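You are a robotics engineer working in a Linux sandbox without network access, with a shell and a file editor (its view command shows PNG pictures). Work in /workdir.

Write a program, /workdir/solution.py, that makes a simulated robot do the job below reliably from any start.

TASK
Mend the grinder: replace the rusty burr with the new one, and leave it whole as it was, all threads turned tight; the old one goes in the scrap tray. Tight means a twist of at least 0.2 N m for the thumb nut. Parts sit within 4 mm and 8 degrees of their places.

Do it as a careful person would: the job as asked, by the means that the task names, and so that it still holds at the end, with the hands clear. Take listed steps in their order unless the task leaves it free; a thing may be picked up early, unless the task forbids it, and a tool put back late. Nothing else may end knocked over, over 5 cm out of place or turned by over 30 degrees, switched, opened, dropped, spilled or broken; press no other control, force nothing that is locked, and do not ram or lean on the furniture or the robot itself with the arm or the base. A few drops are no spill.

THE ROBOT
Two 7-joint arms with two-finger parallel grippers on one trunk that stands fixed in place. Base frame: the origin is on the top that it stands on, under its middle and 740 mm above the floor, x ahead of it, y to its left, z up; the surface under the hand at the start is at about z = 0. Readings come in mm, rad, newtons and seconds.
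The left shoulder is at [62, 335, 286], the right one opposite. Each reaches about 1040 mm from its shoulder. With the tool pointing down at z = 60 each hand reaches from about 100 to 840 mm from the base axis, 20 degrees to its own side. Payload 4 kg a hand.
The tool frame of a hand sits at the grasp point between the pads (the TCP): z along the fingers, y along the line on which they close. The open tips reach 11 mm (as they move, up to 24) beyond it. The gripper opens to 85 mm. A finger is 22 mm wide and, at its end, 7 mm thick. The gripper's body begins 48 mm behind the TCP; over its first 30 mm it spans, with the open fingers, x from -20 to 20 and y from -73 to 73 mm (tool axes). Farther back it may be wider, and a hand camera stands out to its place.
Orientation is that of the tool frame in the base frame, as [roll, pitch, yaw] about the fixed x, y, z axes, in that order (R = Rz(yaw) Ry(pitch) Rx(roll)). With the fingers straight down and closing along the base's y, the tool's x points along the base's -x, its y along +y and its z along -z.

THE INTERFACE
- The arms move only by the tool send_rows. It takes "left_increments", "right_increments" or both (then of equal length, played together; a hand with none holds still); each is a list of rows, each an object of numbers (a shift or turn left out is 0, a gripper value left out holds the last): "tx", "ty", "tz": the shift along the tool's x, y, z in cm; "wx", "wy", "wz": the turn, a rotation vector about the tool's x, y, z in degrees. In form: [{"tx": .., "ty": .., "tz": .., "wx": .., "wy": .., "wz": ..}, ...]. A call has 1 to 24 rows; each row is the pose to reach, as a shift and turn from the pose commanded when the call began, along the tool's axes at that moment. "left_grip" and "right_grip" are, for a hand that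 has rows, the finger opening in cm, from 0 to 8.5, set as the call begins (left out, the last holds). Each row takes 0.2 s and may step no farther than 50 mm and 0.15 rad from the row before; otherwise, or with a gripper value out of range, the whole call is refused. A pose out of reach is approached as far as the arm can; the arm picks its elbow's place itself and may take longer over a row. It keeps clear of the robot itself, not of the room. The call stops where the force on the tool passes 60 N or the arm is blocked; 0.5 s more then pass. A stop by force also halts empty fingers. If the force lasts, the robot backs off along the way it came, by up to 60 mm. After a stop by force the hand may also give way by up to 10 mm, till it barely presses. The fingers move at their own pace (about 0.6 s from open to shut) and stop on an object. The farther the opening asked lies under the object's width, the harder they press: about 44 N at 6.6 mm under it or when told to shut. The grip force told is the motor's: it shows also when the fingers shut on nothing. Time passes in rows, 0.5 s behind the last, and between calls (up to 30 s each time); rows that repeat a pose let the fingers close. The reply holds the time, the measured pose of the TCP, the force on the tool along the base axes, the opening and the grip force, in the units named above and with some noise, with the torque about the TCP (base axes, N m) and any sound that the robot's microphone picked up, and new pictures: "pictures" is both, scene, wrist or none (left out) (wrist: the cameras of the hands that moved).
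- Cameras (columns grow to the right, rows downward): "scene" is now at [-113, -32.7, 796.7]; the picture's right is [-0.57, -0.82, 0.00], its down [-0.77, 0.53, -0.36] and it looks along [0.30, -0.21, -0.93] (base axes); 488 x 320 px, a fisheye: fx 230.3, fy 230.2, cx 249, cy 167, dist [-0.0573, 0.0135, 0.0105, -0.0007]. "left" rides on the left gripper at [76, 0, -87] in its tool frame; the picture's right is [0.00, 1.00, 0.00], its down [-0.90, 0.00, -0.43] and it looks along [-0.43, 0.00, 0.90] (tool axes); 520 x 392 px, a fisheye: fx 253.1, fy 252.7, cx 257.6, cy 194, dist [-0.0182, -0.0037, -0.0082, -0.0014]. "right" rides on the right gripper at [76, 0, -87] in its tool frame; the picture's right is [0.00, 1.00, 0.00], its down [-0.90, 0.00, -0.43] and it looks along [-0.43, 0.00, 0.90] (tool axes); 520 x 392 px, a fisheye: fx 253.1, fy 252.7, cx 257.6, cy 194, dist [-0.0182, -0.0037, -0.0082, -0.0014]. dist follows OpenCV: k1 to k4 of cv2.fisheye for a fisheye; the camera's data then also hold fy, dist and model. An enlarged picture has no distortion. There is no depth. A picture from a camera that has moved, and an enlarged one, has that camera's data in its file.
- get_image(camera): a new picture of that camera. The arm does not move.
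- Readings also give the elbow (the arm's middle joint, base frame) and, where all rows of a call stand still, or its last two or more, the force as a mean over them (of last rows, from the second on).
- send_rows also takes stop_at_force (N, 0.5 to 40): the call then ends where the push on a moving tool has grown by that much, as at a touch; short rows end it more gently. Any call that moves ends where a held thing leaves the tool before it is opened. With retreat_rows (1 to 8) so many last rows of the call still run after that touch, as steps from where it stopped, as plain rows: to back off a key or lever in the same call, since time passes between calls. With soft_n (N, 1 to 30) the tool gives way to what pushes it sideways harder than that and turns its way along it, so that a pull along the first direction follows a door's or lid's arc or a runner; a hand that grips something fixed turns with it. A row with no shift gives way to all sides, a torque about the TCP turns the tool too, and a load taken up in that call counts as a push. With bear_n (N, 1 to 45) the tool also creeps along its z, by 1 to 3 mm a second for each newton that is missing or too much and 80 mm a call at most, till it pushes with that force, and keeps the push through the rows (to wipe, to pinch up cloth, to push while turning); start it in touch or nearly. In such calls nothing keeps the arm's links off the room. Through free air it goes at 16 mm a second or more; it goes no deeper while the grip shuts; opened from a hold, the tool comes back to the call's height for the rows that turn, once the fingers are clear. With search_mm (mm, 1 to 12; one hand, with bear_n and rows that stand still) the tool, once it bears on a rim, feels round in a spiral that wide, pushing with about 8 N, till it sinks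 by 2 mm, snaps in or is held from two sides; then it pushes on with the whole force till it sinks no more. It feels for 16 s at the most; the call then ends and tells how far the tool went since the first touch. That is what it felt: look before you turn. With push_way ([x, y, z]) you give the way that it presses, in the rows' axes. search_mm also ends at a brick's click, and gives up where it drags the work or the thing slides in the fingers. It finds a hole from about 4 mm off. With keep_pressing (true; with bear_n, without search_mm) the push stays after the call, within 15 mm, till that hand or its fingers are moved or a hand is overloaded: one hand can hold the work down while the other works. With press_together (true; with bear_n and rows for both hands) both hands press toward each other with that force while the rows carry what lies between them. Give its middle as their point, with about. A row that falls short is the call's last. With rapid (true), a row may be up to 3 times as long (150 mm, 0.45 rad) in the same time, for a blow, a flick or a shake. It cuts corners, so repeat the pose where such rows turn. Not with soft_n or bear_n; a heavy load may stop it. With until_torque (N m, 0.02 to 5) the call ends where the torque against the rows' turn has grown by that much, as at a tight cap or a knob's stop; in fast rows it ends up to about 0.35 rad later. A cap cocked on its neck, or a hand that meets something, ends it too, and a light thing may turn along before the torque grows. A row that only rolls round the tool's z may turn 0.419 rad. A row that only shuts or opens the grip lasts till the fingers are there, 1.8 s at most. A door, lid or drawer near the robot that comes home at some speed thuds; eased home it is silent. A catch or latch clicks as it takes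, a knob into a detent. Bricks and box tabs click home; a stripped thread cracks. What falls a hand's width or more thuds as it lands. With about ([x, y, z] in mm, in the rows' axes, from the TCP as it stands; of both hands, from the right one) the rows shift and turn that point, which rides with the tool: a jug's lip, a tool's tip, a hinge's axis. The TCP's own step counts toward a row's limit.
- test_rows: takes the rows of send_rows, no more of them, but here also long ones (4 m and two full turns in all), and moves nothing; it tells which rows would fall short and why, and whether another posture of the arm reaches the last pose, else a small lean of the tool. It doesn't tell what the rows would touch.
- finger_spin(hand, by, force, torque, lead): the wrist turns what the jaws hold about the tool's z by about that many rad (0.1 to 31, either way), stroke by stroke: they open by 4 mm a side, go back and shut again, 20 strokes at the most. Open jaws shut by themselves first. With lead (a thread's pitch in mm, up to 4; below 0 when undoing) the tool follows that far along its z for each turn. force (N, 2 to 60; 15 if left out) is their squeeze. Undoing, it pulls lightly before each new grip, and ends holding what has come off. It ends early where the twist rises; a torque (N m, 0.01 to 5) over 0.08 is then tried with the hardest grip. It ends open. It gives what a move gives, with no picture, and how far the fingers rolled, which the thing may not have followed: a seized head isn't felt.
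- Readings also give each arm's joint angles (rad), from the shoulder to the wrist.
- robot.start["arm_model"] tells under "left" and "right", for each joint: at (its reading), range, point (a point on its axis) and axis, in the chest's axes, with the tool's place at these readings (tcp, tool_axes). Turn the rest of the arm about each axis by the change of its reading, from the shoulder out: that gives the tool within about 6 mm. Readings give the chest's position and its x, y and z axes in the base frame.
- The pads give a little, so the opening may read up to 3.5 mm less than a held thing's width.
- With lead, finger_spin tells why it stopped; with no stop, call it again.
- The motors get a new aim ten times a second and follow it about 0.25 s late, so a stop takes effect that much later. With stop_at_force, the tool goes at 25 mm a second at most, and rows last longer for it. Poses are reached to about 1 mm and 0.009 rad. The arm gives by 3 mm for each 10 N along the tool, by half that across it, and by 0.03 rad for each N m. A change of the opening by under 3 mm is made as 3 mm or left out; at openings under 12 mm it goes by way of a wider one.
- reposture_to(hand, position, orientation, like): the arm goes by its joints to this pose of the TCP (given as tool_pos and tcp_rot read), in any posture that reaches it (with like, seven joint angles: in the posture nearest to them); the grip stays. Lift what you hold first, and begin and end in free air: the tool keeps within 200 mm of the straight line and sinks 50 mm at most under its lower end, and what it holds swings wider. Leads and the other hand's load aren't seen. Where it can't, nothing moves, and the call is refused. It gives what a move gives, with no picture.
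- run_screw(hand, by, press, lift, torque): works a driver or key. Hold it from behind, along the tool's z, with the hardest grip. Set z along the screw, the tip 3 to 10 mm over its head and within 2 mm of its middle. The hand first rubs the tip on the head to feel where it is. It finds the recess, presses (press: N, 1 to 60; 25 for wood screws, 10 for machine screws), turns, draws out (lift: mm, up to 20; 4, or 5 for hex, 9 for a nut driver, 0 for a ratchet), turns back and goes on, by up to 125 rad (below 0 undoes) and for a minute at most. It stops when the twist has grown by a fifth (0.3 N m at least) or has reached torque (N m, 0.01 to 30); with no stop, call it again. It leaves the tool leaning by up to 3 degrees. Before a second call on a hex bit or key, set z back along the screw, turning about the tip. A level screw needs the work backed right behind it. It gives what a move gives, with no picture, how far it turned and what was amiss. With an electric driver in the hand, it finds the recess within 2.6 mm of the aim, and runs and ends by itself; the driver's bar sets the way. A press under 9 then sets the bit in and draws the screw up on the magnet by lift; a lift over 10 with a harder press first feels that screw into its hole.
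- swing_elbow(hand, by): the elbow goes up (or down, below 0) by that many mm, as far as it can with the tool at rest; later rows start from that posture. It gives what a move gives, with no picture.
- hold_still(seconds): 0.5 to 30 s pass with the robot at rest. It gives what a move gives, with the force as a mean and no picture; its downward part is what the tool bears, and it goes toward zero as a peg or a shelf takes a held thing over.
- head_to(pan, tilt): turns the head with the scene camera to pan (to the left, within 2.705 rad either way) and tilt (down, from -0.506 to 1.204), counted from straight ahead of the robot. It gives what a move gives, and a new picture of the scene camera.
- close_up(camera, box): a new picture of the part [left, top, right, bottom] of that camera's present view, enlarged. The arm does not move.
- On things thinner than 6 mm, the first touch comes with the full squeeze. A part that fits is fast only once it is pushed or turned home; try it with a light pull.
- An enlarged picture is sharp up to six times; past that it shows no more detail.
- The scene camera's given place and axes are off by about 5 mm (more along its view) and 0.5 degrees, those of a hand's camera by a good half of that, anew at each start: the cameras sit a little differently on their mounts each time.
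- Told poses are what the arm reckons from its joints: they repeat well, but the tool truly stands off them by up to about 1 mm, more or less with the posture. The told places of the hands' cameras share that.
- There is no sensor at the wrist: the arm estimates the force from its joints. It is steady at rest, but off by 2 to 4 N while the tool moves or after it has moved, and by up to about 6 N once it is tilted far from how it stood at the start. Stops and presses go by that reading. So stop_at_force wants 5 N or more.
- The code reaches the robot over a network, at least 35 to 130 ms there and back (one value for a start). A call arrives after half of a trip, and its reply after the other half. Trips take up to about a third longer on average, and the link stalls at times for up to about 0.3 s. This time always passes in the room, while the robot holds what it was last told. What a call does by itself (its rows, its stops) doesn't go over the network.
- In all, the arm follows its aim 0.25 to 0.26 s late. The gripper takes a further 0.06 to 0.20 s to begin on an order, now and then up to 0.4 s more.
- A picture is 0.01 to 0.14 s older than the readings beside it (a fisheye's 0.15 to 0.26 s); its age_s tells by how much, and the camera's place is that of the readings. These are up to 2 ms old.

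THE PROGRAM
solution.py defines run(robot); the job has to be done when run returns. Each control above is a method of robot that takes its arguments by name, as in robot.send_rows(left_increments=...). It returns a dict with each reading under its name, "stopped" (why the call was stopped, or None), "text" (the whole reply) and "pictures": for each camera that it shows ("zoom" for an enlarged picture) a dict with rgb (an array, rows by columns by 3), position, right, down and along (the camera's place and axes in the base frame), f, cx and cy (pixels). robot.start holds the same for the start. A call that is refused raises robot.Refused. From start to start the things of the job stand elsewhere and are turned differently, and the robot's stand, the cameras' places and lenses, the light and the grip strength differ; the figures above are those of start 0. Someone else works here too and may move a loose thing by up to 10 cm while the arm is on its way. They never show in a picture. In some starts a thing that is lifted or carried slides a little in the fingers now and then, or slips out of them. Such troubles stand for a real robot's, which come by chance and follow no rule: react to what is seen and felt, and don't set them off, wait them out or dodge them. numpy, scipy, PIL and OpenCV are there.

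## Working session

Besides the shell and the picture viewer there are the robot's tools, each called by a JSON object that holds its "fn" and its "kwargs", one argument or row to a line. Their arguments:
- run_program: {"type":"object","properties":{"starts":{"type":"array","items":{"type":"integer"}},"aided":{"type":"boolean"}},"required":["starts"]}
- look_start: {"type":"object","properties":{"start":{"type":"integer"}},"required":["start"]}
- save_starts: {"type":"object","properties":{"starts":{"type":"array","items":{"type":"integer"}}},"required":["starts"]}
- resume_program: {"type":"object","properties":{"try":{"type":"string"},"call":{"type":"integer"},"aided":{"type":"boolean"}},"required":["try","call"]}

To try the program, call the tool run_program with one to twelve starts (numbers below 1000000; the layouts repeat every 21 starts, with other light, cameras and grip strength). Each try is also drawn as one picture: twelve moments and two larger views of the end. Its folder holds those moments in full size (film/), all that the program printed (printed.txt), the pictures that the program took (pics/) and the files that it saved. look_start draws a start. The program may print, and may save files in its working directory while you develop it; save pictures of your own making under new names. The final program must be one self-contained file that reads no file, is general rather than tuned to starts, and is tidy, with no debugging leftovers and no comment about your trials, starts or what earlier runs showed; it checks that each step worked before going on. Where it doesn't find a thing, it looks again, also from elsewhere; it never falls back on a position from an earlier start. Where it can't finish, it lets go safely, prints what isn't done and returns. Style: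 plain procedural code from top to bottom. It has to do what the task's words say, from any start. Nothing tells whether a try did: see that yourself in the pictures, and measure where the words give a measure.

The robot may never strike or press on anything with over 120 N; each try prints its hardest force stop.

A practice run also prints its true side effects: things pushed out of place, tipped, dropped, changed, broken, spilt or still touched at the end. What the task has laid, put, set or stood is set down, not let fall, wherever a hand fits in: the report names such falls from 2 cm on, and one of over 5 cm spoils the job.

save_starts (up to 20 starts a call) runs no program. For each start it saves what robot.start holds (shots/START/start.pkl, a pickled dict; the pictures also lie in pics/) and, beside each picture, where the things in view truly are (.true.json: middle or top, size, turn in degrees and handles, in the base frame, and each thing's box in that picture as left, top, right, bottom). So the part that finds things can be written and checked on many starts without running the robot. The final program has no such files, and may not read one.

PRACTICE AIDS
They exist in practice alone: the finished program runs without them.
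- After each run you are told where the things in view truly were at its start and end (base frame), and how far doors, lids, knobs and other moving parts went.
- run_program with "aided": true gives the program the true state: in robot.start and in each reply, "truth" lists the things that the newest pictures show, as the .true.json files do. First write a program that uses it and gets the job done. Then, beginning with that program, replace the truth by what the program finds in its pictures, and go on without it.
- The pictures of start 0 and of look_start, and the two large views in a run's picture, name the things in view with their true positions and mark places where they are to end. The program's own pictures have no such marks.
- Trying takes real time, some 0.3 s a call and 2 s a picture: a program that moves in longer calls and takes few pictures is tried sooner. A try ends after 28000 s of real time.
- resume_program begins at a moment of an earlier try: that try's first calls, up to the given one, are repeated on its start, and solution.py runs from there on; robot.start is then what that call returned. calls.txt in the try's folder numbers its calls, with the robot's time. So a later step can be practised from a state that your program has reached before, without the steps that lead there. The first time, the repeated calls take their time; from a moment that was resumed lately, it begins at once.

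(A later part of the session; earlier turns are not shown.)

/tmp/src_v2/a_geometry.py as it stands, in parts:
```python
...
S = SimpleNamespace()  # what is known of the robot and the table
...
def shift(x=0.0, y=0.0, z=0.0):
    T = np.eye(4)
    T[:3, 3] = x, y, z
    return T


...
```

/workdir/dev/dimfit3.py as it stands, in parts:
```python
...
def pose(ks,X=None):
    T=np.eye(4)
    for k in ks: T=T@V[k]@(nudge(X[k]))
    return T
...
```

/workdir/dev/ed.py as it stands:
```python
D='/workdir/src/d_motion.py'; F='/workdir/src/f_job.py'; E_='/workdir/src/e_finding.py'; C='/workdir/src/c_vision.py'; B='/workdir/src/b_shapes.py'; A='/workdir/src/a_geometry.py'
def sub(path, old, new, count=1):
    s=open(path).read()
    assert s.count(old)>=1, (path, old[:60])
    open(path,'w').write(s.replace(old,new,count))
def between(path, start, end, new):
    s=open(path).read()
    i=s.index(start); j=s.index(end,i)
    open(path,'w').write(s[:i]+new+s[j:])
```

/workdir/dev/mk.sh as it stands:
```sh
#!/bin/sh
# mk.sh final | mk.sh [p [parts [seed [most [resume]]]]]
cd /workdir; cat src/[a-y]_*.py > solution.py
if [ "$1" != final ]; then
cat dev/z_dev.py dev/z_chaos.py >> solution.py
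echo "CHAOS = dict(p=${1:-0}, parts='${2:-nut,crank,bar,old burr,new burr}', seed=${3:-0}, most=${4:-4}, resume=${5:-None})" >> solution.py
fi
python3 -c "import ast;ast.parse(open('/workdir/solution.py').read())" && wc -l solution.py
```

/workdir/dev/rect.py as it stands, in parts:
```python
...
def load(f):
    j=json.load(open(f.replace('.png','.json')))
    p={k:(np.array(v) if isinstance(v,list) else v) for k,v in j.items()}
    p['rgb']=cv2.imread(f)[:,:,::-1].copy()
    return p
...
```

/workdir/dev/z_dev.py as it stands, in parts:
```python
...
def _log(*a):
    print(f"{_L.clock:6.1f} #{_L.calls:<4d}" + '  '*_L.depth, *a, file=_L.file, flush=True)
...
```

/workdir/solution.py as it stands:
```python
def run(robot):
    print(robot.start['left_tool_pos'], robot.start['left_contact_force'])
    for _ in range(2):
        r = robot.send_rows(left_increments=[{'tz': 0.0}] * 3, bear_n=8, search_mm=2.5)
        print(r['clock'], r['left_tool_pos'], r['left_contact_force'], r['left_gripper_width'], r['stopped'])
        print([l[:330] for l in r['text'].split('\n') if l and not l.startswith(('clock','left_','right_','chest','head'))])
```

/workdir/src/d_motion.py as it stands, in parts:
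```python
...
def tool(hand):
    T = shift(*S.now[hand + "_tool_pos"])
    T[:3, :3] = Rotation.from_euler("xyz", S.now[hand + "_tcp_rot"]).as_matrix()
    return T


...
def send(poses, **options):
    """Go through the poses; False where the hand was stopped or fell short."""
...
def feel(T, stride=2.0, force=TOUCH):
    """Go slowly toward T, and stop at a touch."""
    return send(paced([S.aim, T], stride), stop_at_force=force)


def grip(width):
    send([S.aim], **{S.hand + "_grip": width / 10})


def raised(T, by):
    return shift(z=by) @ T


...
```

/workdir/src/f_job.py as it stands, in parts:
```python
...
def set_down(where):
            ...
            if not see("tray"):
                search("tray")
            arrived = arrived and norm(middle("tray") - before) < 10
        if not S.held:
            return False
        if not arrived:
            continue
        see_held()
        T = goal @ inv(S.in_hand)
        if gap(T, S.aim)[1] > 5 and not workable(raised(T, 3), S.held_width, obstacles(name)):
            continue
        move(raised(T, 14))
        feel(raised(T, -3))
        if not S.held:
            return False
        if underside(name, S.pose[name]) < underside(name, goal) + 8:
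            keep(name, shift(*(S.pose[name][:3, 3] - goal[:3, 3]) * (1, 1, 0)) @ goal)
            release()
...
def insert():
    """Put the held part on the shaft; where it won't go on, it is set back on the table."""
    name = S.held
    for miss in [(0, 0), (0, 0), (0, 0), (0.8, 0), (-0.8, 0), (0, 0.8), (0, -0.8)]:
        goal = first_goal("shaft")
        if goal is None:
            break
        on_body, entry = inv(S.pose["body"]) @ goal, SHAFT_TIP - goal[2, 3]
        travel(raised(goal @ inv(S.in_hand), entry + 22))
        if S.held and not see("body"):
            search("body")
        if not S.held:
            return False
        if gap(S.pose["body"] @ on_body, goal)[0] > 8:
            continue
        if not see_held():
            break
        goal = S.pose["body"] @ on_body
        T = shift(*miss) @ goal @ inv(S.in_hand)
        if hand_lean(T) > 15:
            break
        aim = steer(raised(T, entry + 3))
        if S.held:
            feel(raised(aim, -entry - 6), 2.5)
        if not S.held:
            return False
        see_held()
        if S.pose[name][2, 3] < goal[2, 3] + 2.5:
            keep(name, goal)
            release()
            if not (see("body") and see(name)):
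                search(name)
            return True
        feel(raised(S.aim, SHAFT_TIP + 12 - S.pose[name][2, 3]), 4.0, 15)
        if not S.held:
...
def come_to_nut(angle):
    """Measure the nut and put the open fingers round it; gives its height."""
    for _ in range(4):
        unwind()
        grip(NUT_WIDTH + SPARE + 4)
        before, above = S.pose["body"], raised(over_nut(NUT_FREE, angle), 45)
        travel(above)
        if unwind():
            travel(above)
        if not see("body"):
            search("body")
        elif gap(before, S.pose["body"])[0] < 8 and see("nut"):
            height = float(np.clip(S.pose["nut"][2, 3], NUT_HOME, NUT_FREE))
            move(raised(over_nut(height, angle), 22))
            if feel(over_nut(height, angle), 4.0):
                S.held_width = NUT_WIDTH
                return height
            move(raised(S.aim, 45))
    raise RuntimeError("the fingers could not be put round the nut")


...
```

```bash
cd /workdir && python3 - <<'E'
exec(open('dev/ed.py').read())
sub(F,'''    for miss in [(0, 0), (0, 0), (0, 0), (0.8, 0), (-0.8, 0), (0, 0.8), (0, -0.8)]:
''','''    for _ in range(4):
''')
sub(F,'''        T = shift(*miss) @ goal @ inv(S.in_hand)
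''','''        T = goal @ inv(S.in_hand)
''')
sub(F,'''            feel(raised(aim, -entry - 6), 2.5)
''','''            feel(raised(aim, -entry - 6), 2.5)
        if S.held and S.pose[name][2, 3] > goal[2, 3] + 3.5:
            feel_round()
''')
sub(D,'''def grip(width):''','''def feel_round():
    """Bear down lightly on a rim, and circle till the held part drops in."""
    send([S.aim] * 3, bear_n=8, search_mm=2.5, push_way=(-S.aim[2, :3]).tolist())
    S.aim = tool(S.hand)


def grip(width):''')
E
cat > dev/z_miss.py <<'E'

_steer, _mrng = steer, np.random.default_rng(5)
def steer(T):
    a = _mrng.uniform(0, 6.3); r = {'new burr': 3.2, 'bar': 2.0, 'crank': 1.8, 'nut': 1.8}[S.held]
    _log('MISS', S.held, np.round([r * np.cos(a), r * np.sin(a)], 1))
    return _steer(shift(r * np.cos(a), r * np.sin(a)) @ T)
E
for s in 314 268; do python3 -c "
import pickle
print({k:v[0] for k,v in pickle.load(open('runs/047_start$s/states.pkl','rb')).items()})"; done; dev/mk.sh 0 nut 0 0 "('047_start314',204,4)"; cat dev/z_miss.py >> solution.py
```

```text
{90: 0, 113: 1, 134: 2, 155: 3, 177: 4, 189: 4, 204: 4, 229: 5, 240: 5, 245: 5, 255: 5, 275: 5, 301: 6, 327: 7}
{93: 0, 119: 1, 141: 2, 163: 3, 185: 4, 213: 5, 239: 6, 333: 6, 358: 7}
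1645 solution.py
```

```bash
cd /workdir; ls; wc -l src/*.py; cat dev/mk.sh; cat dev/z_miss.py; tail -30 solution.py
```

```text
dev
pics
runs
shots
solution.py
src
start0
   79 src/a_geometry.py
  117 src/b_shapes.py
  208 src/c_vision.py
  239 src/d_motion.py
  389 src/e_finding.py
  480 src/f_job.py
 1512 total
#!/bin/sh
# mk.sh final | mk.sh [p [parts [seed [most [resume]]]]]
cd /workdir; cat src/[a-y]_*.py > solution.py
if [ "$1" != final ]; then
cat dev/z_dev.py dev/z_chaos.py >> solution.py
echo "CHAOS = dict(p=${1:-0}, parts='${2:-nut,crank,bar,old burr,new burr}', seed=${3:-0}, most=${4:-4}, resume=${5:-None})" >> solution.py
fi
python3 -c "import ast;ast.parse(open('/workdir/solution.py').read())" && wc -l solution.py

_steer, _mrng = steer, np.random.default_rng(5)
def steer(T):
    a = _mrng.uniform(0, 6.3); r = {'new burr': 3.2, 'bar': 2.0, 'crank': 1.8, 'nut': 1.8}[S.held]
    _log('MISS', S.held, np.round([r * np.cos(a), r * np.sin(a)], 1))
    return _steer(shift(r * np.cos(a), r * np.sin(a)) @ T)
    _snapshot(); return _plan(name, where)
def search(name):
    if name in FALLEN and 'body' in S.pose and not S.held: _snapshot()
    _search(name)
    t = _L.truth.get(_N[name])
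    if t and name in FALLEN: _log('FOUND', name, 'rel', np.round(np.subtract(t['centre'], S.pose['body'][:3, 3])).tolist(), _p(name, S.pose[name]))
_ORDER = [("nut", "table"), ("crank", "table"), ("bar", "table"), ("old burr", "tray"), ("new burr", "shaft"), ("bar", "shaft"), ("crank", "shaft"), ("nut", "shaft")]
_bring = bring
def bring(name, where):
    if _L.depth == 0 and (name, where) in _ORDER: _C.step = _ORDER.index((name, where))
    return _bring(name, where)
_run0 = _run
def _run(robot):
    try:
        if not CHAOS.get('resume'): return _run0(robot)
        folder, call, steps = CHAOS['resume']
        step, state = pickle.load(open(f'/workdir/runs/{folder}/states.pkl', 'rb'))[call]
        vars(S).update(state); S.robot, S.now, _L.calls = robot, robot.start, call
        note(robot.hold_still(seconds=0.5))
        for name, where in _ORDER[step:step + steps]: take_nut_off() if (name, where) == _ORDER[0] else bring(name, where)
        print('resumed steps done')
    finally:
        pickle.dump(_C.states, open('states.pkl', 'wb'))
CHAOS = dict(p=0, parts='nut', seed=0, most=0, resume=('047_start314',204,4))

_steer, _mrng = steer, np.random.default_rng(5)
def steer(T):
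    a = _mrng.uniform(0, 6.3); r = {'new burr': 3.2, 'bar': 2.0, 'crank': 1.8, 'nut': 1.8}[S.held]
    _log('MISS', S.held, np.round([r * np.cos(a), r * np.sin(a)], 1))
    return _steer(shift(r * np.cos(a), r * np.sin(a)) @ T)
```

```bash
cd /workdir; cat src/f_job.py
```

```text
# ---------------------------------------------------------------- handling parts

# A hold is its middle, the ways round that the fingers may close on it, and the width there.
# Only a part's first hold is exact enough for the shaft; the others are for a part that has fallen.
ROUND = [turn("z", angle) for angle in range(0, 360, 30)]
ACROSS = [turn("z", 0), turn("z", 180)]
THROUGH = [turn("x", 90), turn("x", -90)]
ANY = []  # the nut is nearly a ball, and may be taken from any side
BURR_HOLDS = [((0, 0, 35), ROUND, 22), ((0, 0, 5), ROUND, 39), ((0, 0, 24), THROUGH, 48)]
HOLDS = {
    "nut": [((0, 0, 7), ROUND, 25), ((0, 0, 10), ANY, 26.3)],
    "old burr": BURR_HOLDS,
    "new burr": BURR_HOLDS,
    "bar": [((x, 0, 5.5), ACROSS, 22) for x in (0, 28, -28, 50, -50, 66, -66)] + [((x, 0, 5), THROUGH, 10) for x in (20, -20, 55, -55)],
    "crank": [((1, 0, 5.5), ACROSS, 22), ((83, 0, 30), ROUND, 24), ((45, 0, 5.5), ACROSS, 18)]
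             + [((x, 0, 4.5), THROUGH, 9) for x in (45, 0)],
}
STANDS = 32  # a part set down at this slant still tips on to its base
HOVER = 60


def ways_round(name, ways):
    """A hold's ways for the part as it lies: on a round part, they are turned so that the fingers close on the level."""
    part = S.pose[name]
    if ways is ANY:
        return [inv(part) @ shift(*part[:3, 3]) @ turn("z", angle) for angle in range(0, 360, 15)]
    level = np.degrees(np.arctan2(part[2, 1], part[2, 0])) if tilt(part) > 12 else 15
    return [turn("z", level) @ way for way in ways] if SYMMETRY[name] < 90 else ways


def grips(name):
    """Poses of the hand in the part's frame, each with its width and its hold's rank, the handiest first."""
    part, options = S.pose[name], []
    for rank, (centre, ways, width) in enumerate(HOLDS[name]):
        for way in ways_round(name, ways):
            roll = abs((part @ way)[2, 1])
            for lean, aside, depth in grid(range(-180, 180, 15), (0, 6, -6), (4, 1)) if roll < 0.72 else ():
                G = shift(*centre) @ way @ hand_pose((0, 0, 0), 0, lean) @ shift(aside, 0, depth - TIP)
                T = part @ G
                if hand_lean(T) < LEAN and abs(twist(T)) < TWIST and sum(np.less(gap(T, P), (8, 20)).all() for P in S.failed) < 2:
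                    cost = hand_lean(T) + (twist(T) / 30) ** 2 + 5 * abs(aside) - 4 * depth + 100 * roll + 25 * min(rank, 2)
                    options.append((cost, G, width, rank))
    return [option[1:] for option in sorted(options, key=lambda option: option[0])]


def workable(T, width, points):
    """Whether the hand can come down on T, opened for a part of that width."""
    return abs(twist(T)) < TWIST and hand_lean(T) < LEAN \
        and all(clearance(raised(T, by), width + SPARE, points) > 0 for by in (0, 10, 25, 50, 100, 150)) and reachable(T)


def free_spots(name):
    """Bare places on the table for a part, the handiest first."""
    places = grid(np.arange(170, 600, 20), np.arange(-300, 420, 20), [0])
    points = thinned(obstacles(name), 4000)[:, :2]
    room = np.array([norm(points - place[:2], axis=1).min() for place in places]) - SHAPES[name].radius
    reach = norm(places[:, :2] - SHOULDER[S.hand], axis=1)
    wanted = 65 if slant(name, S.pose[name]) < STANDS else 130
    cost = norm(places[:, :2] - S.pose["body"][:2, 3], axis=1) + ((reach - 380) / 12) ** 2 + 3 * np.maximum(wanted - room, 0)
    cost[(room < 25) | (reach < 280) | ~on_table(places, 130)] = np.inf
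    spots = []
    while len(spots) < 4 and cost.min() < np.inf:
        spots.append(places[cost.argmin()])
        cost[norm(places - spots[-1], axis=1) < 90] = np.inf
    return spots


def slant(name, T):
    """How far a part is from upright; the bar is the same either way up."""
    return min(tilt(T), 180 - tilt(T)) if name == "bar" else tilt(T)


def righted(name, R):
    """A turn that leaves a part nearly upright, made exactly so."""
    if slant(name, R) > 12:
        return R
    axis = unit(np.cross(R[:3, 2], (0, 0, np.sign(R[2, 2]))))
    return nudge(np.r_[0, 0, 0, axis * np.radians(slant(name, R))]) @ R


def targets(name, where, G, spots, allowed=180):
    """Poses for the part at a destination, in the grip G and within a slant: the most upright and handiest first."""
    if where == "shaft":
        seat = S.pose["body"] @ S.seat[name]
        poses = [seat @ turn("z", angle) for angle in range(0, 360, SYMMETRY[name])]
        poses.sort(key=lambda T: gap(T, seat)[1] if name == "bar" else abs(twist(T @ G)))
        return [T for T in poses if hand_lean(T @ G) < 15]
    turns = [righted(name, hand_pose((0, 0, 0), 0, lean) @ inv(G)) for lean in (0, 15, -15, 30, -30, 45)]
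    turns.sort(key=lambda R: slant(name, R) > 1 if where == "tray" else (slant(name, R) + 5) // 10)
    wanted = twist(S.pose["body"] @ S.seat[name] @ G) if name == "crank" else np.clip(twist(S.pose[name] @ G), -60, 60)
    poses = []
    for R in [R for R in turns if slant(name, R) < allowed]:
        for place in [middle("tray")] if where == "tray" else spots:
            for angle in sorted(range(-120, 121, 40), key=lambda angle: abs(wrap(angle - wanted))):
                yaw = polar(place)[1] + angle - hand_yaw(R @ G)
                poses.append(resting(name, turn("z", yaw) @ R, place, floor_under(name, place)))
    return poses


def plan(name, where):
    """A grip, its width and where it takes the part: to its destination, or else to a better place on the table."""
    unwind()
    everything, others, spots = obstacles(), obstacles(name), free_spots(name)
    options, free = grips(name), {}
    stops = [(where, 181 if where == "tray" else 1), ("table", STANDS), ("table", slant(name, S.pose[name]) - 55), ("table", 181)]
    for stop, allowed in stops:
        for index, (G, width, rank) in enumerate(options):
            goals = [] if free.get(index) is False or (stop == "shaft" and rank > 0) else targets(name, stop, G, spots, allowed)
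            if goals and index not in free:
                free[index] = workable(S.pose[name] @ G, width, everything)
            if goals and free[index] and any(workable(raised(T @ G, 3), width, others) for T in goals):
                return G, width, stop
    return None


def pick(name, G, width):
    """Grip a part and lift it clear; False if that didn't work."""
    planned = S.pose[name]
    grip(max(width + SPARE, 40))
    if not travel(raised(planned @ G, HOVER)):
        S.failed += [planned @ G] * 2
        return False
    for thing in ("body", name) if name in S.seated else (name,):
        if not see(thing):
            search(thing)
            return False
    distance, angle = gap(planned, S.pose[name])
    if distance > 8 or angle > 16:
        return False
    T = S.pose[name] @ G
    grip(width + SPARE)
    move(raised(T, 30))
    feel(T, 4.0)
    if gap(T, tool(S.hand))[0] < 4:
        grip(width - SQUEEZE)
        if abs(opening(S.hand) - width) < 3.5:
            return lift(name)
        grip(width + SPARE)
    S.failed.append(T)
    move(raised(S.aim, HOVER))
    return False


def lift(name):
    """Raise the gripped part until it is free; where it sticks, put it back."""
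    T, before = S.aim, S.pose[name]
    S.held, S.held_width, S.in_hand = name, opening(S.hand), inv(tool(S.hand)) @ before
    if S.seated.pop(name, None) is not None and name == "nut":  # the last of the thread lets go under a light pull
        move(raised(T, 2.5))
        T = spun(name, before, 30) @ inv(before) @ T
        move(raised(T, 2.5))
    low = underside(name, before)
    if S.held and not feel(raised(T, SHAFT_TIP + 12 - low if low > 60 else 30), 4.0, 12) and S.held:
        feel(T, 4.0)
        S.failed.append(T)
        release()
        keep(name, before)
    return S.held is not None


def release():
    """Open the fingers and draw the hand up."""
    S.held = None
    grip(S.held_width + SPARE)
    move(raised(S.aim, HOVER))
    grip(max(S.held_width + SPARE, 40))


def steer(T):
    """Go to T and make up for the sideways error that the arm reports; gives the pose to command."""
    aim = T
    for _ in range(3):
        if not feel(aim, 4.0):
            break
        error = (T[:3, 3] - tool(S.hand)[:3, 3]) * (1, 1, 0)
        if norm(error) < 0.35:
            break
        aim = shift(*0.7 * error) @ aim
    return aim


def first_goal(where):
    """The handiest pose for the held part at a destination that the hand can reach, or None."""
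    name, G = S.held, inv(S.in_hand)
    points, spots = obstacles(name), free_spots(name)
    return next((T for T in targets(name, where, G, spots) if workable(raised(T @ G, 3), S.held_width, points)), None)


def set_down(where):
    """Set the held part on the table or into the tray; False if it slipped out on the way."""
    name = S.held
    for _ in range(5):
        goal = first_goal(where)
        if goal is None:
            where = "table"
            continue
        arrived = travel(raised(goal @ inv(S.in_hand), 45))
        if S.held and where == "tray":
            before = middle("tray")
            if not see("tray"):
                search("tray")
            arrived = arrived and norm(middle("tray") - before) < 10
        if not S.held:
            return False
        if not arrived:
            continue
        see_held()
        T = goal @ inv(S.in_hand)
        if gap(T, S.aim)[1] > 5 and not workable(raised(T, 3), S.held_width, obstacles(name)):
            continue
        move(raised(T, 14))
        feel(raised(T, -3))
        if not S.held:
            return False
        if underside(name, S.pose[name]) < underside(name, goal) + 8:
            keep(name, shift(*(S.pose[name][:3, 3] - goal[:3, 3]) * (1, 1, 0)) @ goal)
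            release()
            if slant(name, goal) > 1 or not see(name):
                search(name)
            return True
        if where == "table":
            S.fixtures.append(middle(name, goal) + grid(*[np.arange(-20, 21, 4)] * 3))
        move(raised(S.aim, 45))
    raise RuntimeError(f"the {name} could not be set down")


def insert():
    """Put the held part on the shaft; where it won't go on, it is set back on the table."""
    name = S.held
    for _ in range(4):
        goal = first_goal("shaft")
        if goal is None:
            break
        on_body, entry = inv(S.pose["body"]) @ goal, SHAFT_TIP - goal[2, 3]
        travel(raised(goal @ inv(S.in_hand), entry + 22))
        if S.held and not see("body"):
            search("body")
        if not S.held:
            return False
        if gap(S.pose["body"] @ on_body, goal)[0] > 8:
            continue
        if not see_held():
            break
        goal = S.pose["body"] @ on_body
        T = goal @ inv(S.in_hand)
        if hand_lean(T) > 15:
            break
        aim = steer(raised(T, entry + 3))
        if S.held:
            feel(raised(aim, -entry - 6), 2.5)
        if S.held and S.pose[name][2, 3] > goal[2, 3] + 3.5:
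            feel_round()
        if not S.held:
            return False
        see_held()
        if S.pose[name][2, 3] < goal[2, 3] + 2.5:
            keep(name, goal)
            release()
            if not (see("body") and see(name)):
                search(name)
            return True
        feel(raised(S.aim, SHAFT_TIP + 12 - S.pose[name][2, 3]), 4.0, 15)
        if not S.held:
            return False
    set_down("table")
    return False


def is_seated(name):
    if name not in S.seated:
        return False
    seat = S.pose["body"] @ S.seat[name]
    return S.pose[name][2, 3] < seat[2, 3] + 2 and gap(twin(name, S.pose[name], seat), seat)[1] < (20 if name == "nut" else 7.5)


def bring(name, where):
    """Take a part to the table, the tray or the shaft, as often as it takes."""
    S.failed = []
    for _ in range(14):
        if name not in S.pose:
            search(name)
        if is_seated(name) if where == "shaft" else where == "table" and underside(name, S.pose[name]) < 10:
            return
        choice = plan(name, where)
        if choice and pick(name, *choice[:2]):
            placed = insert() if choice[2] == "shaft" else set_down(choice[2])
        else:
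            placed = choice is None
        if placed and where == "tray" and in_tray(middle(name)):
            return
        if choice is None and not dig_out(name, where):
            break
    raise RuntimeError(f"the {name} could not be brought to the {where}")


def dig_out(name, where):
    """Get at a part that has fallen into the hopper by taking off what sits above it; False if nothing does."""
    above = [part for part in ("crank", "bar") if part in S.seated and part != name]
    if not above or name in S.seated or underside(name, S.pose[name]) < 60:
        return False
    for part in above + [name]:
        bring(part, "table")
    for part in above[::-1] if where == "shaft" else ():
        bring(part, "shaft")
    return True


# ---------------------------------------------------------------- the nut

PITCH = 1.0
NUT_HOME = 162  # height of the nut's underside when it is tight
NUT_FREE = 168  # and before its thread takes
NUT_WIDTH = 25
STROKE = 240


def over_nut(height, angle):
    return twisted(above_body(height + 3 + TIP), angle)


def come_to_nut(angle):
    """Measure the nut and put the open fingers round it; gives its height."""
    for _ in range(4):
        unwind()
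        grip(NUT_WIDTH + SPARE + 4)
        before, above = S.pose["body"], raised(over_nut(NUT_FREE, angle), 45)
        travel(above)
        if unwind():
            travel(above)
        if not see("body"):
            search("body")
        elif gap(before, S.pose["body"])[0] < 8 and see("nut"):
            height = float(np.clip(S.pose["nut"][2, 3], NUT_HOME, NUT_FREE))
            move(raised(over_nut(height, angle), 22))
            if feel(over_nut(height, angle), 4.0):
                S.held_width = NUT_WIDTH
                return height
            move(raised(S.aim, 45))
    raise RuntimeError("the fingers could not be put round the nut")


def spin_nut(strokes):
    """Run the nut up its thread by so many strokes of the wrist, or down if they are negative."""
    way = np.sign(strokes)
    angles = np.linspace(-STROKE / 2, STROKE / 2, 21) * way
    height = come_to_nut(angles[0])
    for stroke in range(abs(strokes)):
        if stroke:
            send([over_nut(height, angle) for angle in angles[-2::-1]])
        grip(NUT_WIDTH - SQUEEZE)
        held = abs(opening(S.hand) - NUT_WIDTH) < 3
        climb = np.clip(height + way * PITCH * (STROKE / 2 + way * angles) / 360, NUT_HOME, NUT_FREE)
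        turned = held and send([over_nut(z, angle) for z, angle in zip(climb[1:], angles[1:])])
        height = climb[-1]
        grip(NUT_WIDTH + 11)
        if not turned:
            break
    release()
    if not see("body"):
        search("body")
    if not see("nut"):
        search("nut")


def take_nut_off():
    """Unscrew the nut, turning on for as long as it won't lift."""
    S.failed = []
    for _ in range(7):
        if "nut" not in S.pose:
            search("nut")
        if "nut" not in S.seated:
            break
        thread = max(NUT_FREE - S.pose["nut"][2, 3], 0)
        if thread > 0.7 or S.failed:
            spin_nut(int(np.ceil(thread / PITCH * 360 / STROKE + 0.5)))
            S.failed = []
        else:
            choice = plan("nut", "table")
            if choice and pick("nut", *choice[:2]):
                set_down("table")
    bring("nut", "table")


def tighten_nut():
    """Run the nut down, then turn it till the wrist feels the twist; False if it isn't tight then."""
    for _ in range(3):
        strokes = int((min(S.pose["nut"][2, 3] - 0.5, NUT_FREE) - NUT_HOME - 0.5) / PITCH * 360 / STROKE)
        if strokes < 2:
            break
        spin_nut(-strokes)
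        if "nut" not in S.seated:
            return False
    for _ in range(5):
        come_to_nut(0)
        note(S.robot.finger_spin(hand=S.hand, by=6.28, force=20, torque=0.4, lead=PITCH))
        S.aim, felt = tool(S.hand), "rose to the torque" in S.now["text"]
        release()
        if see("body") and see("nut") and felt and S.pose["nut"][2, 3] < NUT_HOME + 1.5:
            return True
    return False


# ---------------------------------------------------------------- the job

def begin(robot):
    S.robot, S.now = robot, robot.start
    S.lens = dict(robot.start["pictures"])
    S.on_hand = {hand: inv(tool(hand)) @ camera_pose(S.lens[hand]) for hand in HANDS}
    S.mount = {camera: np.eye(4) for camera in S.lens}
    S.table_tint = {camera: np.zeros(2) for camera in S.lens}
    S.calibrated, S.pose, S.last_seen, S.in_reach, S.failed, S.held = set(), {}, {}, {}, [], None
    S.fixtures = [lathe([(55, z) for z in range(0, 500, 15)]).reshape(-1, 3) + (*post, 0) for post in POSTS]
    S.seat = {"old burr": shift(z=94), "new burr": shift(z=94), "bar": shift(z=143), "crank": shift(z=153), "nut": shift(z=NUT_FREE)}
    S.seated = {**{part: S.seat[part] for part in ("old burr", "bar", "crank")}, "nut": shift(z=NUT_HOME)}
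    for hand in HANDS:
        S.hand, S.aim = hand, tool(hand)
        park()
    boxes = [centre + grid(*np.linspace(-size, size, 6).T) for centre, size in hand_boxes(85)]
    S.fixtures.append(apply(tool("right"), np.vstack(boxes)))


def survey():
    """Find everything on the table, and which way the crank points."""
    note(S.robot.head_to(pan=0.0, tilt=1.1))
    S.lens["scene"] = S.now["pictures"]["scene"]
    for camera in ("scene", S.hand):
        S.table_tint[camera] = table_tint(camera)
    wide = overview()
    find_table(wide)
    find_leaflet(wide)
    for name in ("body", "tray", "new burr"):
        found = spot_in(name, "scene", wide)
        if found:
            keep(name, found[0])
        else:
            search(name)
    for _ in range(3):
        if calibrate():
            break
        search("body")
    else:
        raise RuntimeError("the grinder could not be measured")
    S.seat["crank"] = S.seat["crank"] @ turn("z", 90 * round(heading(S.seated["crank"]) / 90))
    locate("new burr")
    locate("tray")


def let_go():
    """Lower whatever is still in the hand on to a bare place."""
    name = S.held
    for place in free_spots(name)[:1]:
        travel(shift(*place[:2] - middle(name)[:2], 0) @ S.aim)
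    if S.held:
        feel(raised(S.aim, -underside(name, S.pose[name]) - 3), 4.0)
    release()


def run(robot):
    begin(robot)
    try:
        survey()
        take_nut_off()
        bring("crank", "table")
        bring("bar", "table")
        bring("old burr", "tray")
        bring("new burr", "shaft")
        bring("bar", "shaft")
        bring("crank", "shaft")
        for _ in range(3):
            bring("nut", "shaft")
            if tighten_nut():
                break
        else:
            raise RuntimeError("the nut is not tight")
        print("Done: the new burr is in, the nut is tight and the rusty burr is in the tray.")
    except (RuntimeError, robot.Refused) as trouble:
        print(f"The grinder is not mended: {trouble}.")
        if S.held:
            let_go()
    park()
```

{"fn": "resume_program", "kwargs": {
  "try": "047_start314",
  "call": 204,
  "aided": true
}}

```text
start 314: the program ran to its end; ended at 491 s after 149 calls; force stops 0; side effects: none; picture: runs/050_start314/film.png
truly, at the start (base frame, mm): coffee grinder middle [359.0, 196.0, 88.0], turned -119.0 degrees; new burr middle [336.0, -127.0, 24.0], turned 54.0 degrees; bridge bar middle [362.0, 194.0, 148.0], turned -119.0 degrees; grinder crank middle [342.0, 158.0, 174.0], turned -119.0 degrees; thumb nut middle [362.0, 194.0, 173.0], turned -119.0 degrees; rusty burr middle [362.0, 194.0, 118.0], turned -119.0 degrees; scrap top [215.0, -204.0, 4.0], turned 1.0 degrees; leaflet middle [647.0, -198.0, 133.0], turned -93.0 degrees
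truly, at the end (base frame, mm): coffee grinder middle [359.0, 196.0, 88.0], turned -119.0 degrees; new burr middle [362.0, 194.0, 118.0], turned 64.0 degrees; bridge bar middle [362.0, 194.0, 148.0], turned -119.0 degrees; grinder crank middle [341.0, 158.0, 174.0], turned -119.0 degrees; thumb nut middle [362.0, 194.0, 179.0], turned 151.0 degrees; rusty burr middle [214.0, -205.0, 28.0], turned 173.0 degrees; scrap top [215.0, -204.0, 4.0], turned 1.0 degrees
resumed steps done
```

```bash
cd /workdir; cat src/d_motion.py
```

```text
# ---------------------------------------------------------------- moving

HANDS = ("right", "left")
SHOULDER = {"left": np.array([62, 335]), "right": np.array([62, -335])}
POSTS = np.array([(0, 0), (60, 330), (60, -330)])  # where the robot's trunk and arms stand on the table
SENSE = {"left": -1, "right": 1}  # of the first and last joints, against a turn about the vertical
TWIST = 155  # how far the hand may be turned from the arm's own direction
LEAN = 50  # and how far it may lean
TIP = 23.7  # from the tool's centre point to the finger tips, when they hold a part
SPARE = 13  # how much wider than a part the fingers open
SQUEEZE = 8  # and how much narrower they close: the full grip, yet clear of the shaft if the part slips out
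TOUCH = 9  # newtons that count as a touch


def hand_pose(position, yaw, lean=0.0):
    """Fingers down, with the camera on the side that yaw points to; lean raises the camera."""
    return shift(*position) @ turn("z", yaw) @ turn("x", 180) @ turn("y", lean)


def hand_yaw(T):
    return wrap(heading(T) + 180)


def hand_lean(T):
    return 180 - tilt(T)


def tool(hand):
    T = shift(*S.now[hand + "_tool_pos"])
    T[:3, :3] = Rotation.from_euler("xyz", S.now[hand + "_tcp_rot"]).as_matrix()
    return T


def opening(hand):
    return S.now[hand + "_gripper_width"]


def joint(number):
    return S.now[S.hand + "_joint angles"][number - 1]


def hand_boxes(width):
    """Pads, fingers, palm, camera and wrist, as centres and half sizes in the tool's frame."""
    tip = np.interp(width, [25, 45, 65, 85], [TIP, 21.5, 17.5, 11])
    return np.array([((0, side * (width / 2 + 3.7), tip - 19), (11.2, 3.7, 19)) for side in (1, -1)]
                    + [((0, side * (width / 2 + 11), tip - 48), (13.5, 10, 32)) for side in (1, -1)]
                    + [((0, 0, -64), (22, 73, 16)), ((62, 0, -95), (38, 35, 25)), ((0, 0, -220), (48, 48, 140))])


def cloud(*ignored):
    """Points all over the known things."""
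    return np.vstack([np.zeros((0, 3))] + [apply(T, np.vstack([SHAPES[name].skin[:, :3], SHAPES[name].points[::3]]))
                                           for name, T in S.pose.items() if name not in ignored])


def obstacles(*ignored):
    """The known things, the robot's own parts and the bounds of the table."""
    return np.vstack([cloud(*ignored)] + S.fixtures)


def clearance(T, width, points, load=None):
    """The room left round the hand at T, and round its load, beyond a margin for each piece."""
    boxes, margins = hand_boxes(width), [0.5, 0.5, 2, 2, 8, 10, 15]
    if load is not None:
        boxes, margins = np.vstack([boxes, [[(load.max(0) + load.min(0)) / 2, np.ptp(load, axis=0) / 2]]]), margins + [0]
    local = apply(inv(T), points[norm(points - apply(T, [0, 0, -130]), axis=1) < 300])
    room = [min(norm(np.maximum(abs(local - centre) - size, 0), axis=1).min(initial=100), apply(T, centre)[2] - abs(T[2, :3]) @ size)
            for centre, size in boxes]
    return min(np.subtract(room, margins))


def rows_to(poses):
    rows = []
    for T in poses:
        step = inv(S.aim) @ T
        values = [*step[:3, 3] / 10, *Rotation.from_matrix(step[:3, :3]).as_rotvec(degrees=True)]
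        rows.append(dict(zip(("tx", "ty", "tz", "wx", "wy", "wz"), map(float, values))))
    return {S.hand + "_increments": rows}


def note(reply):
    """Keep the newest readings, and follow the held part or notice that it is gone."""
    S.now, S.in_reach = reply, {}
    if S.held:
        S.pose[S.held] = tool(S.hand) @ S.in_hand
        if opening(S.hand) < S.held_width - 3.5:
            lose(S.held)


def lose(name):
    S.last_seen[name] = S.pose.pop(name)
    S.seated.pop(name, None)
    if S.held == name:
        S.held = None


def send(poses, **options):
    """Go through the poses; False where the hand was stopped or fell short."""
    for first in range(0, len(poses), 24):
        batch = poses[first:first + 24]
        note(S.robot.send_rows(**rows_to(batch), **options))
        if S.now["stopped"] or gap(batch[-1], tool(S.hand))[0] > 8:
            S.aim = tool(S.hand)
            return False
        S.aim = batch[-1]
    return True


def paced(corners, stride, swing=7.0):
    """Even steps along a line of poses, without its first."""
    cost = np.cumsum([0] + [max(d / stride, a / swing) + 1e-6 for d, a in map(gap, corners, corners[1:])])
    marks = np.interp(np.linspace(0, cost[-1], int(np.ceil(cost[-1])) + 1)[1:], cost, np.arange(len(corners)))
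    starts = np.minimum(marks.astype(int), len(corners) - 2)
    return [blend(corners[i], corners[i + 1], mark - i) for i, mark in zip(starts, marks)]


def move(T, stride=20.0):
    return send(paced([S.aim, T], stride) + [T])


def feel(T, stride=2.0, force=TOUCH):
    """Go slowly toward T, and stop at a touch."""
    return send(paced([S.aim, T], stride), stop_at_force=force)


def feel_round():
    """Bear down lightly on a rim, and circle till the held part drops in."""
    send([S.aim] * 3, bear_n=8, search_mm=2.5, push_way=(-S.aim[2, :3]).tolist())
    S.aim = tool(S.hand)


def grip(width):
    send([S.aim], **{S.hand + "_grip": width / 10})


def raised(T, by):
    return shift(z=by) @ T


def polar(position):
    x, y = position[:2] - SHOULDER[S.hand]
    return np.hypot(x, y), np.degrees(np.arctan2(y, x))


def twist(T):
    return wrap(hand_yaw(T) - polar(T[:3, 3])[1])


def twisted(position, angle, lean=0.0):
    return hand_pose(position, polar(np.asarray(position))[1] + angle, lean)


def wrist(T):
    return apply(T, (0, 0, -309))


def cramped(T):
    """How much too near the shoulder the hand is at T; the elbow would have to give way sideways."""
    return max(0, np.interp(wrist(T)[2], [330, 420, 490], [275, 245, 190]) - polar(wrist(T))[0])


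def within_reach(T):
    """T, moved toward the shoulder or away from it as far as its height demands."""
    radius, azimuth = polar(T[:3, 3])
    excess = max(0, radius - np.interp(T[2, 3], [100, 230, 330, 430], [715, 675, 625, 540]))
    return shift(*apply(turn("z", azimuth), [cramped(T) - excess, 0, 0])) @ T


def sweep(T, z):
    """The way to T on a level: round the shoulder, which keeps the wrist in its range, and with the fingers straight down."""
    roll = np.degrees(joint(7)) * SENSE[S.hand]
    start = (*polar(S.aim[:3, 3]), roll + wrap(twist(S.aim) - roll))
    end = (*polar(T[:3, 3]), twist(T))
    level = [shift(*SHOULDER[S.hand], z) @ turn("z", azimuth) @ hand_pose((radius, 0, 0), angle)
             for radius, azimuth, angle in np.linspace(start, end, 17)]
    up, down = (raised(P, max(0, min(z, 200) - P[2, 3])) for P in (S.aim, T))
    return [within_reach(P) for P in [up] + level + [down]]


def reachable(T):
    """Whether the arm can come down on T from above, with some lean to spare."""
    if abs(twist(T)) > TWIST or hand_lean(T) > LEAN or cramped(T) > 20 or not on_table(T[:3, 3]):
        return False
    key = tuple(np.round(T[:3] / (0.2, 0.2, 0.2, 15)).ravel())
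    if key not in S.in_reach:
        way = sweep(T, max(230, T[2, 3]))[2::2] + [T, blend(hand_pose(T[:3, 3], hand_yaw(T)), T, 1.2)]
        try:
            S.in_reach[key] = "every row is in reach" in S.robot.test_rows(**rows_to(way))["text"]
        except S.robot.Refused:
            S.in_reach[key] = False
    return S.in_reach[key]


def raise_elbow():
    """Put the elbow upright, clear of the walls, if it has crept sideways or the wrist is bent to its end."""
    radius, azimuth = polar(np.array(S.now[S.hand + "_elbow"]))
    aside = radius * np.sin(np.radians(azimuth - polar(wrist(S.aim))[1]))
    if abs(aside) > 90 or abs(joint(6)) > 1.95:
        note(S.robot.swing_elbow(hand=S.hand, by=300))


def travel(T):
    """Go up, over whatever stands in the way, and down to T."""
    raise_elbow()
    points = obstacles(S.held)
    load = apply(S.in_hand, SHAPES[S.held].corners) if S.held else None
    level = max(S.aim[2, 3], T[2, 3])
    for z in np.arange(level, max(level, 420) + 1, 25):
        way = sweep(T, z)
        if all(clearance(P, opening(S.hand), points, load) > 10 for P in way if P[2, 3] > z - 1):
            break
    arrived = send(paced([S.aim] + way + [T], 30.0) + [T])
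    raise_elbow()
    return arrived


def unwind():
    """Bring the arm in line with the hand if its first joint has crept round or its wrist has flipped; True if the hand moved."""
    raise_elbow()
    azimuth, angle = polar(S.aim[:3, 3])[1], np.clip(twist(S.aim), -120, 120)
    posture = np.radians([SENSE[S.hand] * azimuth, 0, 0, 90, 0, 90, SENSE[S.hand] * angle])
    if abs(joint(1) - posture[0]) < 1.0 and joint(6) > 0:
        return False
    T = twisted(apply(shift(*SHOULDER[S.hand]) @ turn("z", azimuth), [320, 0, 400]), angle)
    travel(T)
    try:
        note(S.robot.reposture_to(hand=S.hand, position=T[:3, 3].tolist(), like=posture.tolist(),
                                  orientation=Rotation.from_matrix(T[:3, :3]).as_euler("xyz").tolist()))
        S.aim = tool(S.hand)
    except S.robot.Refused:
        print("The arm keeps its posture.")
    return True


def park():
    """Take the hand out of the head camera's view of the table."""
    travel(hand_pose([*SHOULDER[S.hand] + (280, 0), 420], 0))
```

```bash
cd /workdir; cat runs/050_start314/log.txt | cut -c1-220 | tail -80; grep -n "search_mm" runs/050_start314/calls.txt | cut -c1-400
```

```text
 367.4 #247      fit bar left[247] q=0.20 e=0.20 c=0.57 [314.3, 439.1, 0.0] h-125 t0.0 [true d[23.3, 29.1, 0.0] h-128 t0]
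 367.4 #247      search(bar)
 367.4 #247        lose(bar) -> [351.0, 400.0, 0.0]
 375.0 #254        fit bar left[254] q=0.77 e=0.77 c=0.91 [290.8, 409.9, -0.0] h52 t0.0 [true d[-0.2, -0.1, -0.0] h-128 t0]
 379.4 #257        fit bar left[257] q=0.79 e=0.79 c=0.90 [290.7, 409.5, 0.0] h-128 t0.0 [true d[-0.3, -0.5, 0.0] h-128 t0]
 379.4 #257      FOUND bar rel [-71.0, 216.0, 5.0] [290.7, 409.5, 0.0] h-128 t0.0 [true d[-0.3, -0.5, 0.0] h-128 t0]
 379.4 #257    pick(bar,22) -> False w=85.1 N=0.0
 379.4 #259    plan(bar,shaft) -> shaft w22 lean 15 twist 33 grip [-5.9, -0.0, 27.4]
 385.3 #262      swing [272.0, 325.0, 648.9] -> [240.0, 378.1, 663.0] None
 385.3 #263      fit bar left[263] q=0.79 e=0.79 c=0.93 [290.6, 409.7, 0.0] h-128 t0.0 [true d[-0.4, -0.3, 0.0] h-128 t0]
 393.9 #268      feel True aim [294.2, 414.3, 57.4] off [1.16, 0.5, -0.43] F [0.4, 0.1, -1.3]
 393.9 #268    pick(bar,22) -> True w=22.1 N=50.2
 393.9 #268    insert()
 393.9 #268      set_down(table)
 396.4 #271          fit bar left[271] held q=0.87 e=0.87 c=0.88 [351.1, 399.1, 44.4] h-127 t0.5 [true d[0.1, -0.9, 0.4] h-127 t0]
 396.4 #271        see_held() -> True in hand [0.35, 0.42, 27.19] tilt 15.3
 400.4 #273        * send_rows [354.2, 405.6, 26.4] F [-0.6, -1.0, 1.1] w 22.1 ["stopped in row 9 (left hand): the force on the tool changed by as much as was asked; the commanded pose now lies on the row's line, as far 
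 400.4 #273        feel False aim [353.7, 405.8, 23.3] off [0.49, -0.18, 3.09] F [-0.6, -1.0, 1.1]
 403.9 #277        fit bar left[277] q=0.81 e=0.81 c=0.93 [350.4, 400.0, 0.0] h-127 t0.0 [true d[-0.6, -1.0, 0.0] h-127 t0]
 403.9 #277    insert() -> False
 403.9 #279    plan(bar,shaft) -> shaft w22 lean 0 twist 40 grip [-0.0, -0.0, 25.2]
 406.7 #282      fit bar left[282] q=0.83 e=0.83 c=0.92 [350.3, 400.2, 0.0] h-127 t0.0 [true d[-0.7, -0.8, 0.0] h-127 t0]
 414.6 #287      feel True aim [350.3, 400.2, 55.2] off [0.15, -0.15, -0.4] F [0.6, -1.3, -1.0]
 414.6 #287    pick(bar,22) -> True w=22.1 N=40.0
 414.6 #287    insert()
 418.2 #291      fit body left[290, 291] q=0.69 e=0.69 c=0.82 [361.9, 194.2, 0.0] h-119 t0.0 [true d[2.9, -1.8, 0.0] h-119 t0]
 418.2 #292        fit bar left[292] held q=0.68 e=0.68 c=0.96 [362.3, 193.8, 197.5] h-119 t0.4 [true d[0.4, -0.2, -0.5] h-119 t0]
 418.2 #292      see_held() -> True in hand [0.17, 0.37, 25.51] tilt 0.3
 418.2 #292      MISS bar [ 0.7 -1.9]
 420.8 #293        feel True aim [362.2, 192.3, 204.5] off [0.21, 0.24, -0.71] F [0.7, -0.4, 0.7]
 420.8 #293      steer() -> err [0.21, 0.24, -0.71] bias [0.0, 0.0] ang 0.06
 424.1 #294      * send_rows [362.4, 192.3, 177.8] F [-0.8, -0.3, 1.9] w 22.1 ["stopped in row 14 (left hand): the force on the tool changed by as much as was asked; the commanded pose now lies on the row's line, as far 
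 424.1 #294      feel False aim [362.2, 192.3, 165.5] off [0.21, 0.04, 12.29] F [-0.8, -0.3, 1.9]
 428.4 #295      * send_rows [362.1, 193.3, 168.5] F [0.5, -0.6, 1.7] w 22.1 ['the left tool went since the first touch: [0.0, 0.7, -9.0]', 'stopped in row 3 (left hand): it sank and bears again, or is held from two side
 428.4 #296        fit bar left[296] held q=0.70 e=0.70 c=0.97 [362.0, 192.8, 142.4] h-119 t0.6 [true d[0.0, -1.2, -0.6] h-119 t0]
 428.4 #296      see_held() -> True in hand [-0.59, 0.3, 26.09] tilt 0.6
 432.2 #301      fit body left[300, 301] q=0.67 e=0.67 c=0.91 [361.9, 194.1, 0.0] h-119 t0.0 [true d[2.9, -1.9, 0.0] h-119 t0]
 432.2 #302      fit bar left[302] q=0.77 e=0.77 c=0.99 [362.0, 193.5, 142.8] h-119 t0.5 [true d[0.1, -0.6, -0.2] h-119 t0]
 432.2 #302    insert() -> True
 432.2 #302  bring(crank,shaft)
 432.2 #304    plan(crank,shaft) -> shaft w22 lean 0 twist 74 grip [1.0, -0.0, 25.2]
 437.4 #307      fit crank left[307] q=0.58 e=0.58 c=0.90 [329.1, 39.0, 0.0] h-154 t0.0 [true d[-0.6, -0.6, -0.5] h-154 t0]
 445.8 #312      feel True aim [328.2, 38.6, 55.2] off [0.38, -0.28, 0.8] F [-1.1, -0.7, -0.3]
 445.8 #312    pick(crank,22) -> True w=22.1 N=49.5
 445.8 #312    insert()
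 449.0 #316      fit body left[315, 316] q=0.70 e=0.70 c=0.93 [361.8, 194.0, 0.0] h-119 t0.0 [true d[2.8, -2.0, 0.0] h-119 t0]
 449.0 #317        fit crank left[317] held q=0.73 e=0.73 c=0.84 [361.6, 193.3, 197.5] h-119 t1.3 [true d[-0.9, -0.9, -0.0] h-119 t0]
 449.0 #317      see_held() -> True in hand [0.17, -0.11, 26.25] tilt 1.5
 449.0 #317      MISS crank [-1.8 -0.2]
 451.5 #318        feel True aim [359.7, 193.0, 205.2] off [0.03, -0.21, 0.26] F [1.2, -1.3, 0.5]
 451.5 #318      steer() -> err [0.03, -0.21, 0.26] bias [0.0, 0.0] ang 0.15
 454.5 #319      feel True aim [359.7, 193.0, 176.2] off [0.93, -0.31, 1.86] F [2.1, -0.4, 4.7]
 454.5 #320        fit crank left[320] held q=0.75 e=0.75 c=0.90 [360.1, 190.8, 148.8] h-119 t4.0 [true d[-0.9, -1.5, -1.8] h-119 t0]
 454.5 #320      see_held() -> True in hand [-2.57, 0.27, 29.22] tilt 5.3
 458.9 #325      fit body left[324, 325] q=0.68 e=0.68 c=0.88 [361.9, 194.3, 0.0] h-119 t0.0 [true d[2.9, -1.7, 0.0] h-119 t0]
 458.9 #326      fit crank left[326] q=0.66 e=0.66 c=0.97 [361.7, 194.2, 153.2] h-119 t0.1 [true d[0.3, 0.4, -0.3] h-119 t0]
 458.9 #326    insert() -> True
 458.9 #326  bring(nut,shaft)
 458.9 #328    plan(nut,shaft) -> shaft w25 lean 0 twist 9 grip [-0.0, 0.0, 26.7]
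 464.5 #331      fit nut left[331] q=0.82 e=0.82 c=0.99 [450.3, 319.7, 0.0] h-67 t0.0 [true d[-0.7, -0.3, -0.5] h173 t0]
 473.4 #336      feel True aim [450.3, 319.7, 56.7] off [0.06, -0.7, -0.1] F [0.3, -0.7, 0.5]
 473.4 #336    pick(nut,25) -> True w=24.0 N=48.5
 473.4 #336    insert()
 476.6 #340      fit body left[339, 340] q=0.62 e=0.62 c=0.93 [361.7, 194.2, 0.0] h-119 t0.0 [true d[2.7, -1.8, 0.0] h-119 t0]
 476.6 #341        fit nut left[341] held q=0.81 e=0.81 c=0.94 [362.4, 193.5, 198.1] h-97 t0.1 [true d[0.5, 0.5, 0.6] h143 t0]
 476.6 #341      see_held() -> True in hand [0.47, -0.53, 25.88] tilt 0.4
 476.6 #341      MISS nut [-0.4  1.8]
 479.4 #342        feel True aim [360.7, 195.6, 204.9] off [-0.65, 0.26, -0.08] F [0.8, -1.1, 0.7]
 480.1 #343        feel True aim [361.1, 195.5, 204.9] off [0.19, 0.25, -0.08] F [0.7, -1.0, 0.7]
 480.9 #344        feel True aim [360.7, 195.4, 204.9] off [0.44, 0.39, -0.18] F [0.8, -1.0, 0.5]
 480.9 #344      steer() -> err [0.45, 0.16, -0.18] bias [-0.3, -0.34] ang 0.16
 482.3 #345      * send_rows [360.2, 195.8, 202.0] F [0.5, -1.2, 1.7] w 24.0 ["stopped in row 4 (left hand): the force on the tool changed by as much as was asked; the commanded pose now lies on the row's line, as far al
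 482.3 #345      feel False aim [360.3, 195.3, 190.9] off [-0.15, 0.51, 11.12] F [0.5, -1.2, 1.7]
 486.0 #346      * send_rows [361.6, 194.4, 193.9] F [-0.4, -1.8, 1.2] w 24.0 ['the left tool went since the first touch: [1.4, -1.4, -7.8]', 'stopped in row 3 (left hand): it sank and bears again, or is held from two si
 486.0 #347        fit nut left[347] held q=0.82 e=0.82 c=0.94 [362.1, 194.3, 168.7] h-89 t0.1 [true d[0.1, 0.2, 1.2] h151 t0]
 486.0 #347      see_held() -> True in hand [0.35, -0.05, 25.15] tilt 0.6
 490.4 #352      fit body left[351, 352] q=0.65 e=0.65 c=0.89 [361.6, 194.5, -0.0] h-119 t0.0 [true d[2.6, -1.5, -0.0] h-119 t0]
 490.4 #353      fit nut left[353] q=0.86 e=0.86 c=0.95 [361.8, 194.5, 168.3] h-89 t0.1 [true d[-0.2, 0.5, 0.8] h151 t0]
 490.4 #353    insert() -> True
 490.4 #353  cpu 15
```

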